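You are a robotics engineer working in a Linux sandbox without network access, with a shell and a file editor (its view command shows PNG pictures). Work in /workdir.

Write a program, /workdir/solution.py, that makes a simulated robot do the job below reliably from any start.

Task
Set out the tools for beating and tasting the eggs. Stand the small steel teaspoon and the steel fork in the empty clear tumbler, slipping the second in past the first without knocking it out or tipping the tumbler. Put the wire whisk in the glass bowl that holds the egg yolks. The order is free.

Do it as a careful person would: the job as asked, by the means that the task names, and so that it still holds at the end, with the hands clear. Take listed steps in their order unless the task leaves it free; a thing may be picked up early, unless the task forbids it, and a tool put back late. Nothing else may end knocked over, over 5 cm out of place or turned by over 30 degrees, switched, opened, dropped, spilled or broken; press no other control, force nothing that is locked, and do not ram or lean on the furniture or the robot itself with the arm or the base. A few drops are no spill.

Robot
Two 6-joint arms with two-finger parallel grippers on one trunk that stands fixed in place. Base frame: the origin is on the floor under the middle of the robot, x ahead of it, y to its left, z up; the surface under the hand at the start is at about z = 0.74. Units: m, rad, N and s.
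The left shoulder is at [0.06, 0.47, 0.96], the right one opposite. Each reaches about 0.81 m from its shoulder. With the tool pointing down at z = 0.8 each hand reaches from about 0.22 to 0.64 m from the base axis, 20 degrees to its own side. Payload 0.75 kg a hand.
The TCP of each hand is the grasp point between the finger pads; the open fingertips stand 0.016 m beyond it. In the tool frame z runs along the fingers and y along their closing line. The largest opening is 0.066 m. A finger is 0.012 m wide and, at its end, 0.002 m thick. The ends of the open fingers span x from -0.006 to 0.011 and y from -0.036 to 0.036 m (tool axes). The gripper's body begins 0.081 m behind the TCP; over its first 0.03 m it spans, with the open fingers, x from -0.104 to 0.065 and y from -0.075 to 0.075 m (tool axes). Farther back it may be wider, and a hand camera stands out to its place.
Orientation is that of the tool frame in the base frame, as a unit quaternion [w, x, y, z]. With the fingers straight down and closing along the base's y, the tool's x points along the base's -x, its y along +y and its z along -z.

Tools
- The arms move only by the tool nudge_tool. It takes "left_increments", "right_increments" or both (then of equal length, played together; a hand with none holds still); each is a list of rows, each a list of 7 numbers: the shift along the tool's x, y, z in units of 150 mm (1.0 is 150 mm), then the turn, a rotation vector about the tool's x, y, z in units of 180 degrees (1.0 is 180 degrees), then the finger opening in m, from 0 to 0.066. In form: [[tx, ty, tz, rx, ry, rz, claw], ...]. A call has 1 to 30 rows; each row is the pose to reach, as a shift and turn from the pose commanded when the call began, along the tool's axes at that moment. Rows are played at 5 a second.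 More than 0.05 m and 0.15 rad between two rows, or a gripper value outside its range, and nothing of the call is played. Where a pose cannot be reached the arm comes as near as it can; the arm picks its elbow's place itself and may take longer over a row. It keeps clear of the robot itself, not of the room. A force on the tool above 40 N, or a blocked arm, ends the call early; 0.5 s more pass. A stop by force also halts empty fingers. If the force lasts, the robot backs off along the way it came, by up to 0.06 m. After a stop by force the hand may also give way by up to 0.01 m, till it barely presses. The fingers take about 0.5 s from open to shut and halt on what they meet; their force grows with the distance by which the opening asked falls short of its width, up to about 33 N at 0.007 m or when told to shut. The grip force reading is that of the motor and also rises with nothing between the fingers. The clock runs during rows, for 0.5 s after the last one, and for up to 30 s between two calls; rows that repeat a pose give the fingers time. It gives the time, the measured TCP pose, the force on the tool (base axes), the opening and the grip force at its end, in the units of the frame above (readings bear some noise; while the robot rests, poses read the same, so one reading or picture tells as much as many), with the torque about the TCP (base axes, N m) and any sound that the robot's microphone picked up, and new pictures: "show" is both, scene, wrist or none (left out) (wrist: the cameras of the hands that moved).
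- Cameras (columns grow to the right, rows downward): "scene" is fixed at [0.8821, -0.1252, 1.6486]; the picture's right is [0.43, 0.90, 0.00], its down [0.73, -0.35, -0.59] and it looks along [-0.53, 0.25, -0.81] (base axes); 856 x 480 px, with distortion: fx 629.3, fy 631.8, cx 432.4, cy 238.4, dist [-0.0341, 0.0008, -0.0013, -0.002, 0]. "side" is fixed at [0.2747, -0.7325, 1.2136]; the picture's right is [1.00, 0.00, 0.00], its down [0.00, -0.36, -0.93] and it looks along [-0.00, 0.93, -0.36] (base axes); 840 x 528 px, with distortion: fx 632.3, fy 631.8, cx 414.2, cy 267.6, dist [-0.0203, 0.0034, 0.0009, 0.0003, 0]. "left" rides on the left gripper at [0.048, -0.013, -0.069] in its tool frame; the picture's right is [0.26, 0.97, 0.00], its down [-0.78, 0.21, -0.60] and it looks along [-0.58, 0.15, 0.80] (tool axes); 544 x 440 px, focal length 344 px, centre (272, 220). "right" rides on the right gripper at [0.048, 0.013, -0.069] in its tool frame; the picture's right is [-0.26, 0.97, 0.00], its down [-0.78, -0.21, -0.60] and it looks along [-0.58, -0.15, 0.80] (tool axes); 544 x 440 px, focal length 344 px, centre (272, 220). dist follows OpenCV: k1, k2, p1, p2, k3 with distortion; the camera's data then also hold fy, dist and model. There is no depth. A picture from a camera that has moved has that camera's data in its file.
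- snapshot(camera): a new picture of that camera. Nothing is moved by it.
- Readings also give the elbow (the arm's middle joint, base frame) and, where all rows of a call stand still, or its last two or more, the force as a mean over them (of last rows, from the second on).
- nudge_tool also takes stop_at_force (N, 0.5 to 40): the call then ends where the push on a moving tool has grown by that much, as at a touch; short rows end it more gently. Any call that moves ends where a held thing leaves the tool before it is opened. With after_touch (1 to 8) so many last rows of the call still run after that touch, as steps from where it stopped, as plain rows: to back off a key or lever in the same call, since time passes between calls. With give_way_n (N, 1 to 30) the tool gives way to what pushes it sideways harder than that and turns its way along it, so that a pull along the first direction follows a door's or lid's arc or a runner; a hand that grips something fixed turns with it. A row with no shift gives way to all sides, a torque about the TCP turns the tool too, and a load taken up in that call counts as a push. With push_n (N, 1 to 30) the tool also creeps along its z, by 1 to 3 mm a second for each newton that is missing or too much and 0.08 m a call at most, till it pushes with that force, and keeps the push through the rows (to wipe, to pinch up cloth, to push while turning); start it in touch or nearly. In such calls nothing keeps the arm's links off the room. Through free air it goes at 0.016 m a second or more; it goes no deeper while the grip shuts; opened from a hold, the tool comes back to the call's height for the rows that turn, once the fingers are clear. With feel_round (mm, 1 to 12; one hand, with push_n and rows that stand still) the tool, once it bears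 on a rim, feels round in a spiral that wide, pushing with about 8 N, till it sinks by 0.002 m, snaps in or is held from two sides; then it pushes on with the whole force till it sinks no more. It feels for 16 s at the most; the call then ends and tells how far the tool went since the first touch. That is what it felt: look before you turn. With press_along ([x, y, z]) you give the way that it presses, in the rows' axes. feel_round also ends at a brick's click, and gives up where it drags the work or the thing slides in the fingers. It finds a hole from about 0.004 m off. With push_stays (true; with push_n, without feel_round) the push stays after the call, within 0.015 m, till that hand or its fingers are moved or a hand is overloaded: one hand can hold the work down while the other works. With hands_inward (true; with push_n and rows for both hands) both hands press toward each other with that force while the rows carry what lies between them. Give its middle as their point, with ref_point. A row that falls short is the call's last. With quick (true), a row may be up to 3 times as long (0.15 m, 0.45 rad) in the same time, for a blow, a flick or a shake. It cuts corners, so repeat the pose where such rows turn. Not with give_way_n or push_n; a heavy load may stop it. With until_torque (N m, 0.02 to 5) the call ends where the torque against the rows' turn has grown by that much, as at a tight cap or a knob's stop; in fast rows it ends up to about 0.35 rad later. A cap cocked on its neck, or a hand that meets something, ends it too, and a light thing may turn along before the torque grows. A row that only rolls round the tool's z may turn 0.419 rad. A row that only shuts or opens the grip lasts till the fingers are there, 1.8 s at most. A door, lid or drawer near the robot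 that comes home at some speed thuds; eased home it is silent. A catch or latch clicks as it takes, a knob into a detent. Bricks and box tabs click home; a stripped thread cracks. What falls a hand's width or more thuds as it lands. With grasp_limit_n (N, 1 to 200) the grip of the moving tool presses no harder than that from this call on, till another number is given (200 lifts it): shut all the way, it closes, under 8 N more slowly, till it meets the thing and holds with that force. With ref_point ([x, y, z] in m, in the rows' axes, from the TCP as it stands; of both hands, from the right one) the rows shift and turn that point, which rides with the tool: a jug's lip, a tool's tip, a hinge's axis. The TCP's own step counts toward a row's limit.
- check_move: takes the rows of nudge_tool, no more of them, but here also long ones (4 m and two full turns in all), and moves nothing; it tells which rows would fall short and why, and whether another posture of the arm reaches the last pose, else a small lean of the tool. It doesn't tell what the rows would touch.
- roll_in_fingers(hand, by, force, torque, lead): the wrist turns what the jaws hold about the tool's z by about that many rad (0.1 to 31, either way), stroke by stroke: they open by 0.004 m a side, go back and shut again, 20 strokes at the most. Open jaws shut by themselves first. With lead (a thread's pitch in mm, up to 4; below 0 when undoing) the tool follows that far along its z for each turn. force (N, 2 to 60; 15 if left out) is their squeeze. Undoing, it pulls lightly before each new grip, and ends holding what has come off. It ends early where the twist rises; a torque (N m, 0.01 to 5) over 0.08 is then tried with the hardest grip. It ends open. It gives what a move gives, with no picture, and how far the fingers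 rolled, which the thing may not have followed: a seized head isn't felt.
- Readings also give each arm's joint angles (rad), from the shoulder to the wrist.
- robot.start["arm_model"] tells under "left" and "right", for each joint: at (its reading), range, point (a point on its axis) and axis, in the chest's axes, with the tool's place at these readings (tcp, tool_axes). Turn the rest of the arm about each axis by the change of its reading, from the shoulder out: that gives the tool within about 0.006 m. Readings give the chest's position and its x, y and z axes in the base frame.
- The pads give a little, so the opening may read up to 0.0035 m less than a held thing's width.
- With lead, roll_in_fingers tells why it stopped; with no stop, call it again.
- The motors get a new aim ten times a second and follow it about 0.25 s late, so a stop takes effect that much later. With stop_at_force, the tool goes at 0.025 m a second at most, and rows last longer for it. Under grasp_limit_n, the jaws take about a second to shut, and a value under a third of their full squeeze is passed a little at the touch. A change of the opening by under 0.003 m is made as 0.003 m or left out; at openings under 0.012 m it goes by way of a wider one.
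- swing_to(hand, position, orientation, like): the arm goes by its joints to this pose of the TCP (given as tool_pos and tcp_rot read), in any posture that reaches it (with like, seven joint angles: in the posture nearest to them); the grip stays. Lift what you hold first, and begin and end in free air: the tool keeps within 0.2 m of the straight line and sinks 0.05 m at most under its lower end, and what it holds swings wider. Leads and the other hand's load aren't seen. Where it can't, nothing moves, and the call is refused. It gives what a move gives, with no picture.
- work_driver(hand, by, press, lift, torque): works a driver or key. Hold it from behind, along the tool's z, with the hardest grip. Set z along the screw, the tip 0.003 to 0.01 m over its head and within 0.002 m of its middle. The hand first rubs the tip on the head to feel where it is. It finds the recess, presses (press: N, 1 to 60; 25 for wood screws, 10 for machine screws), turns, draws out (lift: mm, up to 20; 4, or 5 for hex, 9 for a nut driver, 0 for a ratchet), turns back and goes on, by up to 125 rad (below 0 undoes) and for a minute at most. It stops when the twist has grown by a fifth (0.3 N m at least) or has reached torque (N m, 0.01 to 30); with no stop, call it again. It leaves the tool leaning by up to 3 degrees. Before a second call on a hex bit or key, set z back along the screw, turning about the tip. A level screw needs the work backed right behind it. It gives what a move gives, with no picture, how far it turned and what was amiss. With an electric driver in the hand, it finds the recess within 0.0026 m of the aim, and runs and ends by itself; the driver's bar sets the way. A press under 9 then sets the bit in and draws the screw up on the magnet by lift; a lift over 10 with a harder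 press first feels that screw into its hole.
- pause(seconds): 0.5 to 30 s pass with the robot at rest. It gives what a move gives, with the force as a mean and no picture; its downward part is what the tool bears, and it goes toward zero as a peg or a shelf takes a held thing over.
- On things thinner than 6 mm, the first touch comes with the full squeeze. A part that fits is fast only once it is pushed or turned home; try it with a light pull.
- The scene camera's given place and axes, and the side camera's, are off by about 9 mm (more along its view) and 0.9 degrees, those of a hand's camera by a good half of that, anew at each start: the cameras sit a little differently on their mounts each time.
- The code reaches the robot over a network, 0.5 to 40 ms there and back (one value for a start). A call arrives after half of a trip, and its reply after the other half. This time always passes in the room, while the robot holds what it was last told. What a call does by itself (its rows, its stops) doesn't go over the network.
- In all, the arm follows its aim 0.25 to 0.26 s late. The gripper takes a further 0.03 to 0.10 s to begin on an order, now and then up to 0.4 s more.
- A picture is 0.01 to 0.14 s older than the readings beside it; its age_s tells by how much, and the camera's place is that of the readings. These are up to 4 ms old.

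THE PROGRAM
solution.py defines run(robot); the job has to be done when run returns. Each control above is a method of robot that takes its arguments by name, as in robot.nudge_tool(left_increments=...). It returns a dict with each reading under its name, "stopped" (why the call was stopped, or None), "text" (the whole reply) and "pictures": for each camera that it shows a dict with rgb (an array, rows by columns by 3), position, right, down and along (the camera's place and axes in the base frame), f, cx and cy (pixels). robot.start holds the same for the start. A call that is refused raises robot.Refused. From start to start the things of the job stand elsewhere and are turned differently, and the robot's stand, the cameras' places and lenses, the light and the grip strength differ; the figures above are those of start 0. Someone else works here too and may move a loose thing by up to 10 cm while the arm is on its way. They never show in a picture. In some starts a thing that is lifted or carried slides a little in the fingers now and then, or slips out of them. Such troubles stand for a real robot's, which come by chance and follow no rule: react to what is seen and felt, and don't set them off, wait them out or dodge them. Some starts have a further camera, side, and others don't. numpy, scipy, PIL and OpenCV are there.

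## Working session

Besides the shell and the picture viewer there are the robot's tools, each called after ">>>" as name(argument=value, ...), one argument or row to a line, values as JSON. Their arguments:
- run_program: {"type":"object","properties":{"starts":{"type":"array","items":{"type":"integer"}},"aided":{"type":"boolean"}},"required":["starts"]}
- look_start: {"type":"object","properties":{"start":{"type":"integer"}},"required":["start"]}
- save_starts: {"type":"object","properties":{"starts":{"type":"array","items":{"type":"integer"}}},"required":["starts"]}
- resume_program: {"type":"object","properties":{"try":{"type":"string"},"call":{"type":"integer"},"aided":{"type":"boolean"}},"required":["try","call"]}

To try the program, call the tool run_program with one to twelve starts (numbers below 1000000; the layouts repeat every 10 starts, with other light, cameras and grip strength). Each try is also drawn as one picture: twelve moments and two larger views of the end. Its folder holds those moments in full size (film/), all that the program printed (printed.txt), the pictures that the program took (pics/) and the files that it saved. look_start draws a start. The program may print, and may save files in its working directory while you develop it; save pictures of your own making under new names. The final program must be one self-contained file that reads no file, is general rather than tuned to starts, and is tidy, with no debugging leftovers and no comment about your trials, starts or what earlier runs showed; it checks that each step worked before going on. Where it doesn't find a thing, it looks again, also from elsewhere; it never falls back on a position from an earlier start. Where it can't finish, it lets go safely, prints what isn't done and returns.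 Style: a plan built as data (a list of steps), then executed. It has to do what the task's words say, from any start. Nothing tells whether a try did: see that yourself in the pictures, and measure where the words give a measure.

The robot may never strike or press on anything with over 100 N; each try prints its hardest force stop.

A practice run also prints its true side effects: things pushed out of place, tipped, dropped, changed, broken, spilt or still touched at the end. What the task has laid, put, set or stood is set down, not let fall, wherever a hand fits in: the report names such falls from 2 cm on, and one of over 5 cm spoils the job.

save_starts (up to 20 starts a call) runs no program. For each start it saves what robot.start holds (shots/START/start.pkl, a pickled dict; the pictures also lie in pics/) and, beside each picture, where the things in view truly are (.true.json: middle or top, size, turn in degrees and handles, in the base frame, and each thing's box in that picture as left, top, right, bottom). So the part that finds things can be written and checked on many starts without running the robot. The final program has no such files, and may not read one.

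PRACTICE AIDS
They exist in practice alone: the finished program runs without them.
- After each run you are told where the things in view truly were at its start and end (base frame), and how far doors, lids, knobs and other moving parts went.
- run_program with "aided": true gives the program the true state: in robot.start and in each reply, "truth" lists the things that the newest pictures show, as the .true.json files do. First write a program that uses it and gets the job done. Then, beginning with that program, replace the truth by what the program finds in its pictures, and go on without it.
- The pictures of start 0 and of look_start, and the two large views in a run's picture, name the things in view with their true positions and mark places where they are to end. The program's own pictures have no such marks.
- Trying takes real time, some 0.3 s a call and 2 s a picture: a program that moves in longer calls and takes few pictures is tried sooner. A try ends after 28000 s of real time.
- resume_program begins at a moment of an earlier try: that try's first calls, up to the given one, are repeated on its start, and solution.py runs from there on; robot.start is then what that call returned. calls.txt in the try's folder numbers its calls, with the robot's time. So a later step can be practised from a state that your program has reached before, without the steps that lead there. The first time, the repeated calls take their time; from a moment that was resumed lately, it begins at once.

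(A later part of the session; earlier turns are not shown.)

```bash
cd /workdir; cat src/20_vision.py | head -420
```

```text
# ---------------------------------------------------------------- seeing

RANDOM = np.random.default_rng(0)
WORKTOP = np.array([[0.18, -0.60], [0.75, 0.50]])
CIRCLE = heading(np.linspace(0, 2 * np.pi, 48, endpoint=False))
# A finger's edges as its own camera sees them: tool x, y outward from the pad, z.
FINGER_EDGE = np.array([[0.016, 0.024, -0.035], [0.005, 0.0015, 0.016],
                        [-0.005, 0.0, 0.016], [-0.022, 0.005, -0.035]])


def climb(score, guess, spread, tries=300, rounds=8):
    """Maximise score over rows of parameters by drawing ever closer round the best rows."""
    best, step = np.atleast_2d(guess), np.array(spread, float)
    for _ in range(rounds):
        drawn = best[RANDOM.integers(len(best), size=tries)] + RANDOM.normal(size=(tries, len(step))) * step
        drawn[:len(best)] = best
        value = score(drawn)
        best = drawn[np.argsort(-value)[:12]]
        step = 0.35 * (step + np.minimum(best.std(0), step))
    middle = best.mean(0)
    at_middle = score(middle[None])[0]
    return (middle, at_middle) if at_middle > value.max() - 0.02 else (best[0], value.max())


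def table_grid(area, step, height=TABLE):
    x, y = np.meshgrid(*(np.arange(a, b, step) for a, b in zip(*area)), indexing="ij")
    return np.stack([x, y, np.full_like(x, height)], -1)


def around(point, reach):
    return point[:2] + np.array([[-reach], [reach]])


def blur(image, sigma):
    return cv2.GaussianBlur(np.float32(image), (0, 0), sigma)


class View:
    """One picture with its camera, moved by `shift`. A hand's picture comes with its tool's pose and opening."""

    def __init__(self, picture, shift=np.zeros(3), tool=None, opening=None):
        self.eye = picture["position"] + shift
        axes = np.stack([picture["right"], picture["down"], picture["along"]], 1)
        self.R = Rotation.from_matrix(axes).as_matrix()
        self.focal = np.array([picture["f"], picture.get("fy", picture["f"])])
        self.centre = np.array([picture["cx"], picture["cy"]]) - 0.5
        self.lens = picture.get("dist")
        light = np.log(picture["rgb"].astype(np.float32) + 8)
        self.grey = light.mean(2)
        self.warmth = blur(light[..., 0] - light[..., 1:].mean(2), 0.8)
        self.yellow = light[..., 1] - light[..., 2]
        self.busy = np.minimum(blur(abs(blur(self.grey, 0.6) - blur(self.grey, 2)), 1.5) / 0.05, 1)
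        self.clear = np.ones_like(self.grey)
        self.tool, self.opening = tool, opening
        if tool is not None:
            self.hide_fingers()
        self.learn_table()

    def project(self, points):
        q = (points - self.eye) @ self.R
        uv = np.clip(q[..., :2] / np.maximum(q[..., 2:], 0.005), -2, 2)
        if self.lens is not None:
            k1, k2, p1, p2, k3 = self.lens
            r2 = (uv * uv).sum(-1, keepdims=True)
            skew = uv[..., :1] * p2 + uv[..., 1:] * p1
            uv = uv * (1 + r2 * (k1 + r2 * (k2 + r2 * k3)) + 2 * skew) + r2 * [p2, p1]
        return uv * self.focal + self.centre

    def sample(self, image, uv):
        flat = uv.reshape(-1, 2).astype(np.float32)
        rows = np.resize(flat, (len(flat) // 1000 + 1, 1000, 2))
        return cv2.remap(image, rows, None, cv2.INTER_LINEAR).ravel()[:len(flat)].reshape(uv.shape[:-1])

    def pixel(self, points):
        """What one pixel spans at these places."""
        return np.linalg.norm(points - self.eye, axis=-1) / self.focal[0]

    def at_height(self, point, height):
        """The place at that height on the ray through the point."""
        return self.eye + (point - self.eye) * (height - self.eye[2]) / (point[2] - self.eye[2])

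    def finger_edges(self, shift=np.zeros(3)):
        corners = [(FINGER_EDGE + [0, self.opening / 2, 0]) * [1, side, 1] for side in (-1, 1)]
        return self.project(self.tool.place(np.array(corners) - shift[..., None, None, :]))

    def hide_fingers(self):
        for a, b, c, d in self.finger_edges():
            outer, inner = b + 2000 * unit(a - b), c + 2000 * unit(d - c)
            wedge = np.array([outer, b, c, inner, outer + inner - b]).astype(np.int32)
            cv2.fillPoly(self.clear, [wedge], 0)
            cv2.polylines(self.clear, [wedge], True, 0, 5)

    def outlines(self, thing, poses, margin):
        """The utensil's outline in the picture at each pose, widened by so many pixels."""
        middle, step, half = (part[:, :SECTIONS] for part in sections(self, thing, poses))
        out = step * half[..., None] + margin * unit(step)
        return np.int32(np.round(np.concatenate([middle + out, (middle - out)[:, ::-1]], 1)))

    def hide(self, thing, pose, margin):
        """Leave the steel of this utensil, and so many metres round it, out of later searches."""
        outline = self.outlines(thing, stack([pose]), 0)
        cv2.fillPoly(self.plain, outline, 0)
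        cv2.polylines(self.plain, outline, True, 0, int(2 * margin / self.pixel(pose.p)) + 1)

    def mount_error(self):
        """How far the camera sits from its given place, told by the dark fingers' edges."""
        grey = blur(self.grey, 1.5)
        part = np.linspace([0.6, 0.2, 0.02], [0.98, 0.8, 0.4], 8).T[..., None]

        def contrast(shifts):
            edge = self.finger_edges(shifts)
            way = np.diff(edge, axis=2)[..., None, :]
            spots = edge[:, :, :-1, None] + way * part
            out = unit(way)[..., ::-1] * np.array([[1, -1], [-1, 1]])[:, None, None]
            steps = [self.sample(grey, spots + out * d) - self.sample(grey, spots - out * d) for d in (2, 6)]
            return np.clip(steps, 0, 1).mean((0, 2, 3, 4))

        return climb(contrast, np.zeros(3), [0.004] * 3, 600)

    def learn_table(self):
        """Measure each pixel's warmth (tint) and darkness (shade) against the bare table near it."""
        spots = table_grid([(0.25, -0.55), (0.55, 0.3)], 0.004)
        uv = self.project(spots)
        shown = self.sample(self.clear, uv) > 0.99
        self.tint, self.shade, self.plain, self.bare = np.zeros((4, *self.grey.shape), np.float32)
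        if shown.sum() < 50:
            return
        grey, warmth = (self.sample(image, uv[shown]) for image in (self.grey, self.warmth))
        level = np.percentile(grey, 70)
        counts, edges = np.histogram(warmth[grey > level - 0.3], np.arange(-0.6, 0.6, 0.004))
        hue = edges[np.convolve(counts, [1, 2, 3, 2, 1], "same").argmax()] + 0.002
        self.bare = np.float32((abs(blur(self.warmth, 2) - hue) < 0.015) & (self.grey > level - 0.7))
        sigma = min(40, 0.03 / self.pixel(spots[shown]).min())

        def spread(image):
            small = cv2.resize(np.float32(image), None, fx=0.25, fy=0.25, interpolation=cv2.INTER_AREA)
            return cv2.resize(blur(small, sigma / 4), image.shape[::-1])

        for width in (0.04, 0.022):
            table = self.clear * (abs(self.warmth - hue) < width) * (self.grey > level - 0.45)
            weight = spread(table) + 0.01
            hue = (spread(table * self.warmth) + 0.01 * hue) / weight
            level = (spread(table * self.grey) + 0.01 * level) / weight
        self.tint, self.shade = np.float32(self.warmth - hue), np.float32(level - self.grey)
        self.plain = self.clear * (abs(self.tint) < 0.1)


def sections(view, thing, poses):
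    """For each pose and section of a utensil: its pixel, pixels per metre across it, half its width."""
    spine = poses.place(thing.spine)
    across = unit(np.cross(poses.R[:, None, :, 0], spine - view.eye))
    share = across @ poses.R
    middle = view.project(spine)
    step = (view.project(spine + across * 0.005) - middle) / 0.005
    return middle, step, np.hypot(thing.wide * share[..., 1], thing.thick * share[..., 2])


def neck_match(view, poses):
    """1 where the picture is busy with the whisk's wires right up to its handle, and calm on the handle."""
    spine = poses.place(WHISK.point(WHISK.wires + np.outer([-1, 1], [3, 6, 10, 15, 22, 32]).ravel() / 1000))
    axis = poses.R[:, None, :, 0]
    uv = view.project(spine + unit(np.cross(axis, np.cross(view.eye - spine, axis))) * WHISK.gauge / 2)
    wires, handle = np.split((view.sample(view.busy, uv) - 0.5) * view.sample(view.clear, uv), 2, 1)
    return (wires - handle).mean(1)


def steel_match(view, thing, poses, slack=0.0, hidden_weight=1.0):
    """How well the picture shows the utensil at each pose; 1 is a perfect match.

    Steel is warmer in hue than the table, or mirrors something much darker or brighter.
    """
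    middle, step, half = sections(view, thing, poses)
    beside = half + np.maximum(0.0015, 2.2 / np.maximum(np.linalg.norm(step, axis=-1), 1)) + slack
    offsets = np.array([-beside, beside] + [half * k for k in (-0.85, -0.55, -0.25, 0.25, 0.55, 0.85)])
    uv = middle + offsets[..., None] * step
    grey, tint = view.sample(view.grey, uv), view.sample(view.tint, uv)
    seen = view.sample(view.plain, uv[:2]).min(0) > 0.99
    warm = (tint[2:] - 0.004) / np.where(thing.wiry, 0.018, 0.028)
    dark = (grey[:2].min(0) - grey[2:] - 0.2) / 0.35
    bright = (grey[2:] - grey[:2].max(0) - 0.1) / 0.3
    halves = np.clip(np.max([warm, dark, bright], 0), 0, 1).reshape(2, 3, *half.shape)
    cue = np.where(thing.wiry, halves.max(1), halves.mean(1))
    cue = 0.5 * (cue.min(0) + cue.mean(0)) - np.clip((tint[:2].max(0) - 0.015) / 0.03, 0, 1)
    beyond_the_ends = np.clip(cue * seen, 0, 1)[:, SECTIONS + 2 * (thing is WHISK):].sum(1)
    weight = np.where(seen, 1, hidden_weight) * np.where(thing.wiry & (thing is WHISK), 0.5, 1)
    match = np.average(np.where(seen, cue, 0.35)[:, :SECTIONS], 1, weight[:, :SECTIONS]) - 0.04 * beyond_the_ends
    return 0.75 * match + 0.3 * neck_match(view, poses) if thing is WHISK else match


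def handle_match(view, thing, poses, slack=0.0):
    """How well the picture shows the neck and both edges of a thick handle at each pose; 1 is a perfect match."""
    middle, step, half = (part[:, :SECTIONS][:, ~thing.wiry[:SECTIONS]] for part in sections(view, thing, poses))
    offsets = np.array([[side * (half + out) for side in (-1, 1)] for out in (-0.0015 - slack, 0.0015 + slack)])
    uv = middle + offsets[..., None] * step
    inside, outside = view.sample(view.grey, uv)
    cue = np.clip(abs(inside - outside) / 0.2, 0, 1) * view.sample(view.clear, uv[1])
    return 0.55 * cue.min(0).mean(1) + 0.55 * neck_match(view, poses)


def lying(rows):
    """Poses on the table from rows of x, y, z and yaw."""
    return Pose(rows[..., :3], turn(2, rows[..., 3]))


def candidates(view, thing, seeds):
    """The best poses of a lying utensil whose handle covers one of the seeds, as (score, pose)."""
    rows = np.array([np.c_[seeds + heading(yaw) * 0.2 * thing.length, np.full(len(seeds), yaw)]
                     for yaw in rad(np.arange(0, 360, 4))])
    scores = np.ravel([steel_match(view, thing, lying(part), 0.002) for part in rows])
    rows, found = rows.reshape(-1, 4), []
    for _ in range(6):
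        row = rows[scores.argmax()]
        scores[(apart(rows, row) < 0.03) & (abs(wrap(rows[:, 3] - row[3])) < 0.4)] = -1
        row, score = climb(lambda r: steel_match(view, thing, lying(r)) - (8 * (r[:, 2] - TABLE)) ** 2,
                           row, [0.004, 0.004, 0.003, 0.04], 200, 6)
        found.append((score, lying(row)))
    return found


def refit(view, thing, pose):
    """Adjust a lying utensil's pose to a near picture; height and slope take up the arm's errors."""
    def poses(rows):
        return Pose(pose.p + rows[..., :3], turn(2, rows[..., 3]) @ pose.R @ turn(1, rows[..., 4]))

    def score(rows):
        tried = poses(rows)
        slope = tried.R[:, 2, 0]
        under_the_hand = tried.p[:, 2] + slope * ((view.tool.p - tried.p)[:, :2] * tried.R[:, :2, 0]).sum(1)
        doubt = (20 * (under_the_hand - TABLE)) ** 2 + 2 * slope ** 2 + 40 * (rows[:, :3] ** 2).sum(1)
        return steel_match(view, thing, tried, hidden_weight=0.05) - doubt

    row, best = climb(score, np.zeros(5), [0.006, 0.006, 0.006, 0.04, 0.04], 400, 10)
    return best, poses(row)


def overlap(a, pose_a, b, pose_b):
    gaps = apart(pose_a.place(a.spine)[:, None], pose_b.place(b.spine)) - a.wide[:, None] - b.wide
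    return max((gaps.min(0) < 0).mean(), (gaps.min(1) < 0).mean()) > 0.3


def identify(view, things, area):
    """The utensils that lie in the area, as {thing: (score, pose)}; no steel is counted twice."""
    spots = table_grid(area, 0.002, TABLE + 0.006)
    uv = view.project(spots)
    cue = np.maximum(view.sample(view.tint, uv) / 0.03, (view.sample(view.shade, uv) - 0.4) / 0.5)
    cue = blur(np.clip(cue, 0, 1), 0.8) * (cv2.blur(view.sample(view.plain, uv), (11, 11)) > 0.8)
    cue *= np.minimum(cv2.blur(view.sample(view.bare, uv), (21, 21)), 0.3)
    order = np.argsort(-cue[::2, ::2], axis=None)[:500]
    seeds = spots[::2, ::2].reshape(-1, 3)[order] - UP * 0.006
    choices = [[None] + [(thing, *c) for c in candidates(view, thing, seeds) if c[0] > 0.6] for thing in things]

    def worth(choice):
        if any(overlap(a, pose_a, b, pose_b) for (a, _, pose_a), (b, _, pose_b) in combinations(choice, 2)):
            return -1
        return sum((score - 0.6) * thing.length ** 0.5 for thing, score, _ in choice)

    best = max(([c for c in choice if c] for choice in product(*choices)), key=worth)
    return {thing: (score, pose) for thing, score, pose in best}


def disc(radius):
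    return cv2.getStructuringElement(cv2.MORPH_ELLIPSE, (2 * radius + 1, 2 * radius + 1))


def line_size(pixel):
    return int(np.clip(0.004 / pixel, 2, 12))


def dark_lines(view, pixel):
    """How much darker thin lines are than what lies beside them, where a pixel spans so much."""
    return cv2.morphologyEx(blur(view.grey, 0.7), cv2.MORPH_BLACKHAT, disc(line_size(pixel)))


def find_tumbler(view, area):
    """The middle of the tumbler's rim, which shows as a thin dark ring, and how sure that is."""
    spots = table_grid(area, 0.003, TABLE + TUMBLER.height).reshape(-1, 3)
    spots = spots[view.sample(np.ones_like(view.grey), view.project(spots)) > 0.5]
    if len(spots) == 0:
        return None, 0
    pixel = np.percentile(view.pixel(spots), 30)
    size = line_size(pixel)
    line = dark_lines(view, pixel) * view.clear
    strong = np.clip(line / 0.3, 0, 1)
    wide = cv2.dilate(strong, disc(max(1, size // 2))) - blur(strong, 3 * size)
    ring = CIRCLE * (TUMBLER.radius - 0.0015)
    spots = np.concatenate([view.eye + (spots - view.eye) * k for k in (0.95, 1.0, 1.05)])
    rough = sum(view.sample(wide, view.project(spots + point)) for point in ring[::2])
    soft = blur(np.sqrt(line), max(0.7, 0.0007 / pixel))

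    def rims(rows):
        middle = rows[:, :3] + unit(rows[:, :3] - view.eye) * rows[:, 3:4]
        return Pose(middle, turn(0, rows[:, 4]) @ turn(1, rows[:, 5]))

    def darkness(rows):
        return view.sample(soft, view.project(rims(rows).place(ring))).mean(1) - 0.5 * (rows[:, 4:] ** 2).sum(1)

    spread = [0.001, 0.001, 0.001, 6 * pixel, 0.03, 0.03]
    fits = [climb(darkness, np.r_[spots[k], 0, 0, 0], spread) for k in np.argsort(-rough)[:3]]
    rim = rims(max(fits, key=lambda fit: fit[1])[0][None])
    peak = cv2.dilate(line, disc(1))
    on, inside, outside = (view.sample(peak, view.project(rim.place(ring * k))) for k in (1, 0.8, 1.2))
    return rim.p[0], ((on > 0.12) & (on > 1.5 * np.minimum(inside, outside))).mean()


def find_bowl(view, area):
    """The middle of the rim of the bluish glass bowl, and how sure that is."""
    spots = table_grid(area, 0.006, TABLE + BOWL.height)
    bluish = np.float32(view.tint < -0.045) * (view.shade < 1.2) * view.clear
    spots = spots[cv2.blur(view.sample(bluish, view.project(spots)), (29, 29)) > 0.15]
    if len(spots) == 0:
        return None, 0
    walls = np.array([CIRCLE * BOWL.radius * width - UP * BOWL.height * depth
                      for width, depth in ((1, 0), (0.88, 0.4), (0.7, 0.72))])
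    tint, grey = blur(view.tint, 1), blur(view.grey, 1)

    def edge(centres, gap):
        middle = view.project(centres)[:, None]
        out = view.project(centres[:, None, None] + walls) - middle[:, None]
        out = np.take_along_axis(out, np.linalg.norm(out, axis=-1).argmax(1)[:, None, :, None], 1)[:, 0]
        uv = np.array([middle + out * (1 - gap), middle + out * (1 + gap)])
        (inner, outer), (dim, light) = view.sample(tint, uv), view.sample(grey, uv)
        cue = np.maximum((np.minimum(outer, 0.02) - inner) / 0.06, np.minimum(light - dim, 0.25) / 0.35)
        return np.where(view.sample(view.clear, uv).min(0) > 0.99, np.clip(cue, 0, 1), 0.25).mean(1)

    def score(centres):
        return edge(centres, 0.025) + edge(centres, 0.06) - (10 * (centres[:, 2] - spots[0, 2])) ** 2

    layers = [spots + UP * rise for rise in (-0.015, 0, 0.015)]
    fits = [climb(score, layer[edge(layer, 0.09).argmax()], [0.006] * 3) for layer in layers]
    centre = max(fits, key=lambda fit: fit[1])[0]
    return centre, edge(centre[None], 0.05)[0]


def shows_yolks(view, rim):
    uv = view.project(table_grid(around(rim, 0.06), 0.003, TABLE + 0.015))
    yellow = view.sample(view.yellow - np.median(view.yellow[view.plain > 0]), uv)
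    return ((yellow > 0.35) & (view.sample(view.tint, uv) > 0.45)).mean() > 0.03


def find_vessel(view, vessel, area):
    return (find_tumbler if vessel is TUMBLER else find_bowl)(view, area)


def past_the_fingers(views):
    """What shut fingers leave free of these pictures from one hand: all but the large dark parts."""
    grey = blur(np.max([view.grey for view in views], 0), 1.5)
    fingers = np.uint8(views[0].clear == 0)
    limit = (np.median(grey[fingers > 0]) + np.percentile(grey, 92)) / 2
    dark = np.uint8(grey < limit)
    dark[:fingers.any(1).argmax() - 10] = 0
    return 1 - np.float32(cv2.dilate(cv2.morphologyEx(dark, cv2.MORPH_OPEN, disc(24)), disc(4)))


def staying_put(first, last, scale):
    """0 to 1 for the features that two pictures share; those of a held thing stay put as the hand moves."""
    agree = (first * last - 0.5 * (first - last) ** 2).sum(0)
    return np.clip(np.sqrt(np.maximum(agree, 0)) / scale - 0.3, 0, 1)


def swivelled(tool, pose, droop, aside):
    """A held utensil's pose once it has turned so far between the pads."""
    pads = tool @ Pose(np.array([0, 0, 0.012]), np.eye(3))
    return pads @ Pose(np.zeros(3), turn(1, droop) @ turn(2, aside)) @ pads.inverse() @ pose


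def find_held_whisk(views, pose):
    """Adjust the held whisk's pose for how it has drooped, by the thin lines of its head."""
    wires = staying_put(*((blur(view.grey, 0.8) - blur(view.grey, 2))[None] for view in views), 0.03)
    weight, view = (wires - 0.16) * past_the_fingers(views), views[-1]

    def score(angles):
        spine = swivelled(view.tool, pose, *angles).place(WHISK.spine)[:SECTIONS]
        head = np.zeros(weight.shape, np.uint8)
        for uv, pixel, wide, wiry in zip(view.project(spine), view.pixel(spine), WHISK.wide, WHISK.wiry):
            cv2.circle(head, np.int32(uv).tolist(), int(wide / pixel), int(wiry), -1)
        return weight[head > 0].sum() - 1000 * angles[0] ** 2

    return swivelled(view.tool, pose, *max(product(rad(np.arange(-9, 24)), rad([-2, 0, 2])), key=score))


def find_held(views, thing, pose):
    """Adjust a held utensil's pose for how it has swivelled, and slid out, between the pads."""
    if thing is WHISK:
        return find_held_whisk(views, pose)
    light = [blur(np.exp(view.grey - np.percentile(view.grey, 92)), 1) for view in views]
    edges = staying_put(*(np.array(np.gradient(image)) for image in light), 0.012)
    changed = np.clip(abs(light[0] - light[1]) / 0.06 - 0.5, 0, 1)
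    dark = np.maximum(*light) < 0.25
    weight = np.float32(np.maximum(edges, 0.12 * dark) - 0.12 - 0.3 * changed) * past_the_fingers(views)
    view = views[-1]

    def poses(rows):
        return swivelled(view.tool, pose, rows[..., 3], rows[..., 4]) @ Pose(rows[..., :3], np.eye(3))

    def covered(outline):
        inside = cv2.fillPoly(np.zeros(weight.shape, np.uint8), [outline], 1)
        return cv2.mean(weight, inside)[0] * cv2.countNonZero(inside) / 2000

    def score(rows):
        doubt = ((rows * [15, 80, 60, 1.5, 5]) ** 2 + (np.minimum(rows, 0) * [200, 0, 0, 8, 0]) ** 2).sum(1)
        return [covered(outline) for outline in view.outlines(thing, poses(rows), 3)] - doubt

    seeds = [(slid, 0, 0, swivel, 0) for slid in np.linspace(0, 0.02, 5) for swivel in rad(np.arange(-9, 36, 3))]
    row, _ = climb(score, seeds, [0.003, 0.001, 0.001, 0.03, 0.015])
    return poses(row)


def rim_past_fingers(views, rim):
    """The tumbler's rim near that place, and how sure that is, from the arc beside a held utensil.

    The last of two pictures counts; lines that are in both belong to the hand. Where the fingers
    hide the rim, the answer is None.
    """
    free, view = past_the_fingers(views), views[-1]
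    before, line = (np.clip(dark_lines(v, v.pixel(rim)) / 0.3, 0, 1) for v in views)
    line = np.clip(line - before, 0, 1) * free
    ring = heading(np.linspace(0, 2 * np.pi, 96, endpoint=False)) * (TUMBLER.radius - 0.0015)

    def along(image, rims):
```

```bash
cd /workdir; tail -n +421 src/20_vision.py; cat src/30_arm.py
```

```text
        return view.sample(image, view.project(rims[..., None, :] + ring))

    def score(image, rims):
        return along(image, rims).mean(1) - 30 * (((rims - rim) * [1, 1, 3]) ** 2).sum(1)

    if along(free, rim).sum() < 8:
        return None
    rough, fine = (blur(line, sigma) - blur(line, 12) for sigma in (2.5, 1.5))
    spots = table_grid(around(rim, 0.025), 0.001, rim[2]).reshape(-1, 3)
    found, _ = climb(lambda rims: score(fine, rims), spots[np.argsort(-score(rough, spots))[:12]], [0.001] * 3)
    hits = (along(cv2.dilate(line, disc(2)), found) > 0.4).sum()
    return found, (hits + 2) / (along(free, np.array([rim, found])).sum(1).max() + 4)


def leaning(thing, vessel, rim, rows):
    """Poses in a vessel from rows of: x and y of the foot, x and y at the rim's height, roll."""
    level = np.zeros(rows.shape[:-1] + (1,))
    foot = rim + np.concatenate([rows[..., :2], level + vessel.floor - vessel.height], -1)
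    down = foot - rim - np.concatenate([rows[..., 2:4], level + thing.thick[-5]], -1)
    R = turn(2, bearing(down)) @ turn(1, -np.arcsin(unit(down)[..., 2])) @ turn(0, rows[..., 4])
    R = R @ turn(1, np.arctan2(*(thing.point(thing.foot) - thing.point(0.11))[[2, 0]]))
    return Pose(foot - R @ thing.point(thing.foot), R)


def find_leaning(view, thing, vessel, rim, yaw):
    """How well the picture shows the utensil leaning in the vessel, and its pose; yaw is the likeliest."""
    def score(rows, slack=0.0):
        poses = leaning(thing, vessel, rim, rows)
        foot, top = np.linalg.norm(rows[:, :2], axis=1), np.linalg.norm(rows[:, 2:4], axis=1)
        outside = np.maximum(foot - vessel.play, 0) + np.maximum(top - vessel.radius + 0.003, 0)
        turned = np.clip(abs(wrap(bearing(poses.R[..., 0]) - yaw)) - 0.3, 0, 0.7)
        if thing is WHISK:
            return handle_match(view, thing, poses, slack) - 30 * outside - turned
        return steel_match(view, thing, poses, slack, 0.3) - 30 * outside - 0.3 * turned

    seeds = np.array([np.r_[heading(a)[:2] * vessel.play * part, heading(a + b)[:2] * (0.004 - vessel.radius), roll]
                      for a, b, part, roll in product(rad(np.arange(0, 360, 6)), rad(np.arange(-60, 61, 12)),
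                                                      (-0.5, 0, 0.5, 0.75, 1), (0, np.pi / 2, np.pi))])
    row, best = climb(score, seeds[np.argsort(-score(seeds, 0.002))[:12]], [0.003] * 4 + [0.3], 500)
    return best, leaning(thing, vessel, rim, row)

# ---------------------------------------------------------------- one arm

OPEN = 0.066
FINGERTIP = 0.016
CAMERA = np.array([0.048, 0.0, -0.069])
# The hand rests so far under what it is told, and on its way it may trail so much lower yet.
SAG, TRAIL = 0.009, 0.025
# The hand as balls in the tool frame: x, y, z, radius. A finger's y counts from its pad.
FINGER_BALLS = np.array([[0, 2, 11, 5], [0, 5, -3, 9], [0, 9, -20, 14], [14, 13, -45, 16],
                         [-14, 13, -45, 16], [0, 12, -65, 20]]) / 1000
BODY_BALLS = np.array([[0, y, -94, 22] for y in (-57, -20, 20, 57)] + [
    [48, 0, -80, 20], [-78, 0, -115, 34], [-40, 0, -125, 25], [0, 0, -130, 38], [0, 0, -170, 40]]) / 1000


class Trouble(Exception):
    """A step did not work; the message tells how."""


def fingers_down(yaw, pitch=0.0, roll=0.0):
    """Tool axes with the camera looking toward yaw and the fingers pitched toward it."""
    return turn(2, yaw) @ turn(0, roll) @ turn(1, np.pi - np.asarray(pitch))


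class Arm:
    def __init__(self, robot, name):
        self.robot, self.name = robot, name
        model = robot.start["arm_model"][name]
        _, shoulder, _, elbow, _, wrist, _ = np.array(model["point"])
        self.shoulder = shoulder + robot.start["chest position"]
        self.side = np.sign(self.shoulder[1])
        self.upper, self.fore, self.hand = np.linalg.norm(
            [elbow - shoulder, wrist - elbow, model["tcp"] - wrist], axis=1)
        self.read(robot.start)
        self.aim, self.claw, self.adrift = self.pose, OPEN, True
        self.mount, self.contrast = np.zeros(3), 0.6
        self.calibrate(robot.start["pictures"][name])

    def read(self, reply):
        quaternion = np.roll(reply[f"{self.name}_tcp_rot"], -1)
        self.pose = Pose(np.array(reply[f"{self.name}_tool_pos"]), Rotation.from_quat(quaternion).as_matrix())
        self.opening = reply[f"{self.name}_grip_width"]
        self.angles = reply[f"{self.name}_joint angles"]
        self.push = reply[f"{self.name}_ft_force"][2]

    def wrist(self, pose):
        return pose.p - pose.R[..., 2] * self.hand

    def joints(self, pose):
        """Swing, lift, bend, twist, nod and roll that give the tool this pose."""
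        reach = self.wrist(pose) - self.shoulder
        cosine = ((reach ** 2).sum(-1) - self.upper ** 2 - self.fore ** 2) / (2 * self.upper * self.fore)
        swing, bend = bearing(reach), np.arccos(np.clip(cosine, -1, 1))
        lift = (np.arctan2(apart(reach, 0 * UP), reach[..., 2])
                - np.arctan2(self.fore * np.sin(bend), self.upper + self.fore * np.cos(bend)))
        M = (turn(2, swing) @ turn(1, lift + bend)).swapaxes(-1, -2) @ pose.R
        return np.stack([swing, lift, bend, bearing(M[..., 2]), np.arccos(np.clip(M[..., 2, 2], -1, 1)),
                         np.arctan2(M[..., 2, 1], -M[..., 2, 0])], -1)

    def elbow(self, joints):
        return self.shoulder + (turn(2, joints[..., 0]) @ turn(1, joints[..., 1]))[..., 2] * self.upper

    def pose_of(self, joints):
        swing, lift, bend, twist, nod, roll = np.moveaxis(joints, -1, 0)
        forearm = turn(2, swing) @ turn(1, lift + bend)
        R = forearm @ turn(2, twist) @ turn(1, nod) @ turn(2, roll)
        return Pose(self.elbow(joints) + forearm[..., 2] * self.fore + R[..., 2] * self.hand, R)

    def ease(self, pose):
        """1 where the arm holds the pose with room to spare, 0 or less where it should not go."""
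        span = np.linalg.norm(self.wrist(pose) - self.shoulder, axis=-1)
        _, lift, _, twist, nod, roll = np.moveaxis(self.joints(pose), -1, 0)
        return np.minimum(1, np.min([
            (self.upper + self.fore - 0.019 - span) / 0.035, (span - 0.22) / 0.05, (1.36 - lift) / 0.1,
            (nod - 0.15) / 0.25, (2.17 - nod) / 0.12, (3.03 - abs(twist)) / 0.25, (3.03 - abs(roll)) / 0.2], 0))

    def raised(self, pose, rise):
        """The pose so much higher, drawn in toward the shoulder where the arm would stretch more."""
        reach = self.wrist(pose) - self.shoulder
        span = np.maximum(np.linalg.norm(reach, axis=-1), 0.555)
        level = apart(reach, 0 * UP)
        most = np.sqrt(np.maximum(span ** 2 - (reach[..., 2] + rise) ** 2, 0.01))
        return pose + (UP * rise - heading(bearing(reach)) * np.maximum(level - most, 0)[..., None])

    def balls(self, pose, opening):
        """Centres and radii of balls that cover fingers, hand and forearm."""
        finger = FINGER_BALLS + [0, opening / 2, 0, 0]
        hand = np.concatenate([finger, finger * [1, -1, 1, 1], BODY_BALLS])
        wrist, elbow = self.wrist(pose), self.elbow(self.joints(pose))
        forearm = np.stack([wrist + (elbow - wrist) * part for part in (0, 0.25, 0.5, 0.75)], -2)
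        return np.concatenate([pose.place(hand[:, :3]), forearm], -2), np.r_[hand[:, 3], [0.045] * 4]

    def play(self, poses):
        """Run through poses that lie one row apart."""
        while poses:
            back = self.aim.inverse()
            part = list(takewhile(lambda pose: pose.angle_to(self.aim) < 2.8, poses[:30]))
            rows = [np.r_[step.p / 0.15, Rotation.from_matrix(step.R).as_rotvec() / np.pi, self.claw].tolist()
                    for step in (back @ pose for pose in part)]
            reply = self.robot.nudge_tool(**{f"{self.name}_increments": rows})
            self.read(reply)
            if reply["stopped"] or "out of reach" in reply["text"]:
                self.aim, self.adrift = self.pose, True
                raise Trouble(f"the {self.name} arm was stopped: {reply['stopped'] or 'out of reach'}")
            self.aim, poses = part[-1], poses[len(part):]

    def fix_aim(self):
        """Give the arm its pose outright, since a call that ends early leaves its aim unknown."""
        with suppress(self.robot.Refused):
            here = self.pose
            self.read(self.robot.swing_to(
                hand=self.name, position=(here.p + UP * SAG).tolist(), like=self.angles,
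                orientation=np.roll(Rotation.from_matrix(here.R).as_quat(), 1).tolist()))
            self.aim, self.adrift = here, False

    def line(self, goal, step=0.025):
        rows = 1 + int(max(np.linalg.norm(goal.p - self.aim.p) / step, self.aim.angle_to(goal) / 0.12))
        self.play(self.aim.steps_to(goal, rows))

    def steer(self, goal, step=0.012):
        """Go straight to the goal, allowing for how far the soft joints now trail their aim."""
        self.line(Pose(goal.p + self.aim.p - self.pose.p, goal.R @ self.pose.R.T @ self.aim.R), step)

    def lift(self, rise):
        self.line(self.raised(self.aim, rise), 0.015)

    def set_fingers(self, claw, sink=0.0):
        if sink:
            self.line(self.aim + UP * -sink)
        self.claw = claw
        self.play([self.aim] * 3)

    def lag(self):
        """How far the hand stands over its aim; it grows when something holds the hand up."""
        return self.pose.p[2] - self.aim.p[2]

    def come_down(self, goal):
        """Steer down to the goal in short moves, and go back up if something holds the hand up."""
        for pose in self.pose.steps_to(goal, 1 + int(abs(self.pose.p[2] - goal.p[2]) / 0.016)):
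            self.steer(pose)
            if self.lag() > 0.016:
                self.lift(0.1)
                raise Trouble(f"something is in the way of the {self.name} hand")

    def stop_pressing(self):
        self.line(self.aim + UP * (self.lag() - 0.004))

    def touch_down(self, expected, leeway):
        """Sink in small steps till the hand stops following, which should be near that height."""
        free_lag, free_push = 0.009, max(self.push, 7)
        while self.pose.p[2] > expected - 0.02:
            before = self.pose.p[2]
            self.line(self.aim + UP * -0.0025)
            if before - self.pose.p[2] > 0.0015:
                free_lag, free_push = max(self.lag(), 0.004), max(self.push, 5)
            elif self.lag() > free_lag + 0.004 or self.push > free_push + 5:
                self.stop_pressing()
                break
        if not -0.02 < self.pose.p[2] - expected < leeway:
            raise Trouble(f"the {self.name} hand did not meet the table where it should")

    def look(self):
        reply = self.robot.nudge_tool(show="wrist", **{f"{self.name}_increments": [[0.0] * 6 + [self.claw]]})
        self.read(reply)
        self.calibrate(reply["pictures"][self.name])
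        return View(reply["pictures"][self.name], self.pose.R @ self.mount, self.pose, self.opening)

    def calibrate(self, picture):
        """Keep the camera's place as told by the clearest picture of the open fingers so far."""
        if self.contrast < 0.9 and self.opening > OPEN - 0.005:
            shift, contrast = View(picture, tool=self.pose, opening=self.opening).mount_error()
            if contrast > self.contrast:
                self.mount, self.contrast = shift, contrast
```

```bash
cd /workdir; cat src/40_plan.py
```

```text
# ---------------------------------------------------------------- choosing how to do it

LEAN = rad(17)
WHISK_SLOPE = rad(25)
DROOP = rad(15)
CELL = 0.005
# Heights over the grasp at which the hand looks, and how far back it stays to see the whole handle.
APPROACH = [(0.11, 0.05), (0.05, 0.03), (0.014, 0.0)]


@dataclass
class Grip:
    """Where and how an arm takes a lying utensil: distance from its tip and the fingers' angles."""
    arm: Arm
    thing: Utensil
    along: float
    pitch: float
    roll: float = 0.0
    skew: float = 0.0

    @property
    def opening(self):
        return self.thing.gauge + 0.025

    @property
    def sink(self):
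        """How far a rolled hand comes down as its lower finger shuts along the table."""
        return (self.opening - self.thing.gauge) / 2 * abs(np.sin(self.roll))

    def tool(self):
        """The tool's pose in the utensil's frame, with the open fingers on the table."""
        R = fingers_down(self.skew, self.pitch, self.roll)
        rise = 0.0055 * abs(np.sin(self.pitch)) + self.opening / 2 * abs(np.sin(self.roll))
        return Pose(np.array([self.thing.length / 2 - self.along, 0, rise]) - R[:, 2] * FINGERTIP, R)

    def shut(self):
        """Shutting the fingers turns the utensil in line with them."""
        return replace(self, skew=0.0)

    def above(self, pose, height, back):
        return self.arm.raised(pose @ (self.tool() + [-back, -2 * back * np.tan(self.roll), 0]), height)

    def held_at(self, pose):
        """The grip that the hand, as it stands, has on the utensil at that pose."""
        tool = pose.inverse() @ self.arm.pose
        fingers = tool.R[:, 2]
        return replace(self.shut(), along=self.thing.length / 2 - tool.p[0] - fingers[0] * FINGERTIP,
                       pitch=np.arctan2(fingers[0], -fingers[2]))

    def holds(self):
        """Whether the fingers have the handle, be it by its edges or by its faces."""
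        return 0.6 * self.thing.outline[-1, 3] < self.arm.opening < self.thing.gauge + 0.008


@dataclass
class Entry:
    """A way into a vessel: the utensil's poses over the mouth and at rest, counted from the rim's middle."""
    mouth: Pose
    rest: Pose

    def at(self, depth):
        """The way leads straight down at first, and ahead only near the floor."""
        return self.mouth + (self.rest.p - self.mouth.p) * np.power(depth, [6, 6, 1])


def entries(thing, vessel, foot):
    """All ways in. The whisk reaches to the far wall, lest its heavy handle tip it out over the rim.

    Cutlery goes in head first, leaning away from the hand, on the side of an earlier piece's foot.
    """
    for azimuth in rad(np.arange(-180.0, 180, 10)):
        ahead, aside = heading(azimuth), heading(azimuth + np.pi / 2)
        if vessel is TUMBLER:
            R = turn(2, azimuth + np.pi) @ turn(1, np.pi / 2 - LEAN)
            shift = aside * 0.006 * (aside @ foot) - ahead * 0.003 - R @ thing.point(0.02)
            yield Entry(Pose(shift + UP * 0.042, R), Pose(shift + UP * (0.028 - vessel.height), R))
        else:
            R = turn(2, azimuth) @ turn(1, WHISK_SLOPE)
            head = Pose(-R @ thing.point(0.045), R)
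            yield Entry(head + (ahead * 0.023 + UP * 0.06), head + (ahead * 0.048 + UP * (0.046 - vessel.height)))


def ball_gap(centres, radii, others, other_radii):
    return (np.linalg.norm(centres[..., None, :] - others, axis=-1) - other_radii).min(-1) - radii


def body_of(thing, pose):
    return pose.place(thing.spine[:SECTIONS:2]), np.maximum(thing.wide, thing.thick)[:SECTIONS:2]


class Table:
    """A map of what stands where, and the choices that follow from it.

    The fixed camera is off by much the same for all that it has `mapped`; that `offset` is
    learnt whenever a hand sees one of these things from close by.
    """

    def __init__(self, arms):
        self.arms = arms
        self.poses, self.placed, self.mapped = {}, {}, set()
        self.offset, self.whim = np.zeros(3), 0.0
        self.corner = self.bare = None

    def note(self, thing, pose):
        """Keep where a utensil lies, or a vessel stands with all that it holds."""
        pose = pose + UP * (TABLE + thing.height - pose.p[2])
        for content in self.inside(thing):
            self.poses[content] += pose.p - self.poses[thing].p
        self.poses[thing] = pose
        self.placed.pop(thing, None)

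    def agrees(self, thing, pose, within=0.05):
        return thing in self.poses and self.poses[thing].near(pose, within)

    def align(self, thing, pose):
        """Note what a hand sees from close by. If the map holds, it shifts along as a whole."""
        if thing in self.mapped and self.agrees(thing, pose, 0.06):
            shift = (pose.p - self.poses[thing].p) * [1, 1, 0]
            self.offset, self.corner = self.offset + shift, self.corner + shift[:2]
            self.poses = {other: known + shift for other, known in self.poses.items()}
        self.note(thing, pose)

    def inside(self, vessel):
        """What has been brought to the vessel, the latest first."""
        return [thing for thing, place in self.placed.items() if place is vessel][::-1]

    def choose(self, merits):
        """The number of the best option. After a failure, chance has a say, so as not to repeat it."""
        merits = np.asarray(merits)
        return (merits + self.whim * RANDOM.random(len(merits)) * (merits > 0.3)).argmax()

    def note_bare_parts(self, view):
        """Map the bare table top. Paper of much the same colour is told by its lack of grain."""
        uv = view.project(table_grid(WORKTOP, CELL))
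        bare = view.sample(view.bare, uv) > 0.5
        grain = blur(view.sample(blur(np.minimum(dark_lines(view, 0.0013), 0.12) ** 2, 2), uv), 2.5)
        paper = cv2.dilate(np.uint8(bare & (grain < 0.12 * np.median(grain[bare]))), disc(4))
        bare = cv2.morphologyEx(np.pad(cv2.medianBlur(np.uint8(bare > paper), 5), 9), cv2.MORPH_CLOSE, disc(7))
        self.corner, self.bare = WORKTOP[0] - 9 * CELL, cv2.distanceTransform(bare, cv2.DIST_L2, 3) * CELL

    def room(self, points):
        """How far these places lie inside the bare part of the table."""
        cell = np.clip(np.round((points[..., :2] - self.corner) / CELL), 0, np.array(self.bare.shape) - 1).astype(int)
        return self.bare[cell[..., 0], cell[..., 1]]

    def gap(self, centres, radii, without=()):
        """The least distance from these balls to the robot's stand, the vessels and the utensils.

        A piece in the tumbler may lean any way once another has gone in past it; it gets twice the room.
        """
        def to_block(beside, top):
            return np.hypot(np.maximum(beside, 0), np.maximum(centres[..., 2] - top, 0)) - radii

        gaps = [to_block(centres[..., 0] - 0.18, 0.85)]
        for thing, pose in self.poses.items():
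            if thing in VESSELS:
                gaps.append(to_block(apart(centres, pose.p) - thing.radius, pose.p[2]))
            elif thing not in without:
                gaps.append(ball_gap(centres, radii, *body_of(thing, pose)))
        for thing in [thing for thing in self.inside(TUMBLER) if thing not in without][1:]:
            beside = apart(centres, self.poses[TUMBLER].p) - 0.5 * thing.length
            gaps.append(to_block(beside, TABLE + thing.length) / 2)
        return np.min(gaps, 0).min(-1)

    def merit(self, arm, tool, opening, without=()):
        """1 for a pose of the tool that is easy and well clear of everything, 0 or less for a bad one."""
        centres, radii = arm.balls(tool, opening)
        body_height = (centres[..., 2] - radii - TABLE)[..., 2 * len(FINGER_BALLS):].min(-1)
        return np.minimum(arm.ease(tool), (np.minimum(self.gap(centres, radii, without), body_height) - 0.004) / 0.02)

    def grip_merit(self, grip, pose):
        stages = [(grip.above(pose, *APPROACH[0]), OPEN), (grip.above(pose, *APPROACH[1]), grip.opening),
                  (pose @ grip.tool(), grip.opening)]
        merit = np.min([self.merit(grip.arm, *stage, without=[grip.thing]) for stage in stages], 0)
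        return merit - 0.3 * abs(grip.pitch - 0.2) - 0.5 * abs(grip.roll) - 0.8 * abs(grip.skew)

    def foot_in(self, vessel, but):
        """The level direction to the foot of another utensil in the vessel; zero if there is none."""
        feet = [heading(bearing(self.poses[thing].R[:, 0])) for thing in self.inside(vessel) if thing is not but]
        return feet[0] if feet else np.zeros(3)

    def entry_merit(self, grip, vessel, entry):
        """How well the hand fits along this way in. A second piece best goes in crosswise to the first."""
        arm, merits = grip.arm, []
        tools = [(entry.at(depth) + self.poses[vessel].p) @ grip.shut().tool() for depth in (0, 0.5, 1)]
        for tool in tools + [backed_off(arm, tools[-1], vessel)]:
            merits.append(np.minimum(arm.ease(tool), 2 * self.merit(arm, tool, grip.opening, [grip.thing])))
        ahead = heading(bearing(entry.rest.R[..., 0])) * (-1 if vessel is TUMBLER else 1)
        return np.min(merits, 0) - 1.5 * (ahead @ self.foot_in(vessel, grip.thing)) ** 2 + 0.1 * (ahead[..., 0] - 1)

    def best_entry(self, grip, vessel):
        """The best way in, after its merit. A first piece should leave a crosswise way for the second."""
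        foot = self.foot_in(vessel, grip.thing)
        ways = list(entries(grip.thing, vessel, foot))
        stacked = Entry(stack([way.mouth for way in ways]), stack([way.rest for way in ways]))
        merits = self.entry_merit(grip, vessel, stacked)
        if vessel is TUMBLER and not foot.any():
            second = np.max([self.entry_merit(Grip(arm, FORK, FORK.holds[0], rad(12)), vessel, stacked)
                             for arm in self.arms], 0)
            crosswise = np.maximum(np.roll(second, len(ways) // 4), np.roll(second, -len(ways) // 4))
            merits += 0.5 * (np.maximum(crosswise, 0) - 1)
        best = self.choose(merits)
        return merits[best], ways[best]

    def placing_grips(self, thing, vessel):
        """Grips by the end of the handle, each with the merit of its best way into the vessel."""
        for arm, pitch in product(self.arms, rad([2, 12, 22, 32])):
            grip = Grip(arm, thing, thing.holds[0], pitch)
            merit, _ = self.best_entry(grip, vessel)
            if merit > -0.3:
                yield from ((merit, replace(grip, skew=skew)) for skew in rad([0, -10, 10]))

    def direct(self, thing, vessel, pose):
        """The best grip for taking the utensil from that pose straight to its vessel, after its merit."""
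        options = [(self.grip_merit(grip, pose), entering, grip) for entering, grip in self.placing_grips(thing, vessel)]
        if not options:
            raise Trouble(f"no arm finds a way into the {vessel.name}")
        *merits, grip = options[self.choose([min(merits) + 0.3 * sum(merits) for *merits, _ in options])]
        return min(merits), grip

    def stopover(self, thing, vessel, grips):
        """The best free spot to move the utensil to with one of these grips: merit, grip, pose."""
        spots = table_grid(WORKTOP, 0.025).reshape(-1, 3)
        spots = spots[self.room(spots) > 0.03]
        rows = np.concatenate([np.c_[spots, np.full(len(spots), yaw)] for yaw in rad(np.arange(0, 360, 15))])
        centres, radii = body_of(thing, lying(rows))
        free = np.minimum((self.room(centres) - radii).min(-1), self.gap(centres, radii, [thing]))
        rows, free = rows[free > 0.012], free[free > 0.012]
        if len(rows) == 0:
            raise Trouble(f"there is no free spot for the {thing.name}")
        onward = np.full(len(rows), -1.0)
        for merit, grip in self.placing_grips(thing, vessel):
            if grip.skew == 0:
                onward = np.maximum(onward, np.minimum(self.grip_merit(grip, lying(rows)), merit))
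        onward = np.minimum(onward, free / 0.04)
        keep = np.argsort(-onward)[:600]
        rows, onward, here = rows[keep], onward[keep], self.poses[thing]
        effort = 0.5 * apart(rows, here.p) + 0.04 * here.angle_to(lying(rows))
        options = []
        for taking, grip in grips:
            merit = np.minimum(np.minimum(self.grip_merit(grip.shut(), lying(rows)) + 0.2, taking + 0.2), onward)
            best = self.choose(merit - effort)
            options.append((merit[best] - effort[best] + 0.3 * taking, merit[best], grip, lying(rows[best])))
        return options[self.choose([option[0] for option in options])][1:]

    def carrying_grips(self, thing):
        """The best grips for just moving the utensil, with their merits."""
        holds = thing.holds[1:]
        grips = [Grip(arm, thing, *how) for arm in self.arms for how in product(
            holds, rad([-25, -12, 0, 12, 25, 40]), rad([0, -12, 12, -22, 22]), rad([0, -12, 12]))]
        rated = [(self.grip_merit(grip, self.poses[thing]) - 0.04 * holds.index(grip.along), grip) for grip in grips]
        return sorted(rated, key=lambda pair: -pair[0])[:20]

    def vantage(self, arm, target):
        """A pose of the open hand that has the target lengthwise between the fingers in its picture, with its merit."""
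        end, swerve, pitch = (a.ravel() for a in np.meshgrid(
            [0, np.pi], rad(np.arange(-75, 76, 15)), rad([-20, -10, 0, 10, 20, 30])))
        R = fingers_down(bearing(target.R[:, 0]) + end + swerve, pitch)
        tools = Pose(target.p + (R @ unit(CAMERA)) * 0.3, R)
        merits = np.minimum(arm.ease(tools), self.gap(*arm.balls(tools, OPEN)) / 0.07)
        merits = np.where(merits > 0.3, 1 + merits - 0.3 * abs(swerve) - 0.3 * abs(pitch), -1)
        best = self.choose(merits - 0.05 * tools.angle_to(arm.aim))
        return merits[best], Pose(tools.p[best], R[best])

    def route(self, arm, goal, load=None):
        """Rows that lead the arm up, across and down to the goal, as low as is safe."""
        other = next(a for a in self.arms if a is not arm)
        without, best = [load.thing] if load else [], (-np.inf, None)
        for level in np.arange(min(arm.aim.p[2], goal.p[2]), 1.25, 0.03):
            stops = [arm.aim] + [arm.raised(pose, max(0, level - pose.p[2])) for pose in (arm.aim, goal)] + [goal]
            legs = [joint_rows(arm, a, b) for a, b in zip(stops, stops[1:])]
            tools = arm.pose_of(legs[1]) + -TRAIL * UP
            centres, radii = arm.balls(tools, arm.claw)
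            gap = ball_gap(centres, radii, *other.balls(other.pose, OPEN)).min() - 0.02
            for grip in (load, replace(load, pitch=load.pitch + DROOP)) if load else ():
                carried, sizes = body_of(grip.thing, tools @ grip.tool().inverse())
                centres, radii = np.concatenate([centres, carried], -2), np.r_[radii, sizes]
            gap = min(gap, self.gap(centres, radii, without).min(), (centres[..., 2] - radii).min() - TABLE - 0.005)
            merit = min(gap / 0.025, 2 + 2 * min(arm.ease(stops[1]), arm.ease(stops[2])))
            if merit > best[0]:
                best = merit, np.concatenate([leg[1:] for leg in legs])
            if merit >= 1:
                break
        if best[0] < 0:
            raise Trouble(f"the {arm.name} arm finds no free way")
        return [arm.pose_of(joints) for joints in best[1]]


def backed_off(arm, tool, vessel):
    """Where the opened hand leaves the handle free and has the whole vessel in its picture."""
    back, rise = (0.06, 0.03) if vessel is TUMBLER else (0.04, 0.1)
    return arm.raised(tool + tool.R[..., 2] * -back, rise)


def joint_rows(arm, start, goal):
    """Joint angles from start to goal, near enough to each other to be played as rows."""
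    first, last = arm.joints(start), arm.joints(goal)
    fine = arm.pose_of(np.linspace(first, last, 21))
    steps = Pose(fine.p[1:], fine.R[1:]), Pose(fine.p[:-1], fine.R[:-1])
    most = max(np.linalg.norm(steps[0].p - steps[1].p, axis=1).max() / 0.035, steps[0].angle_to(steps[1]).max() / 0.13)
    return np.linspace(first, last, int(np.ceil(20 * most - 1e-3)) + 1)
```

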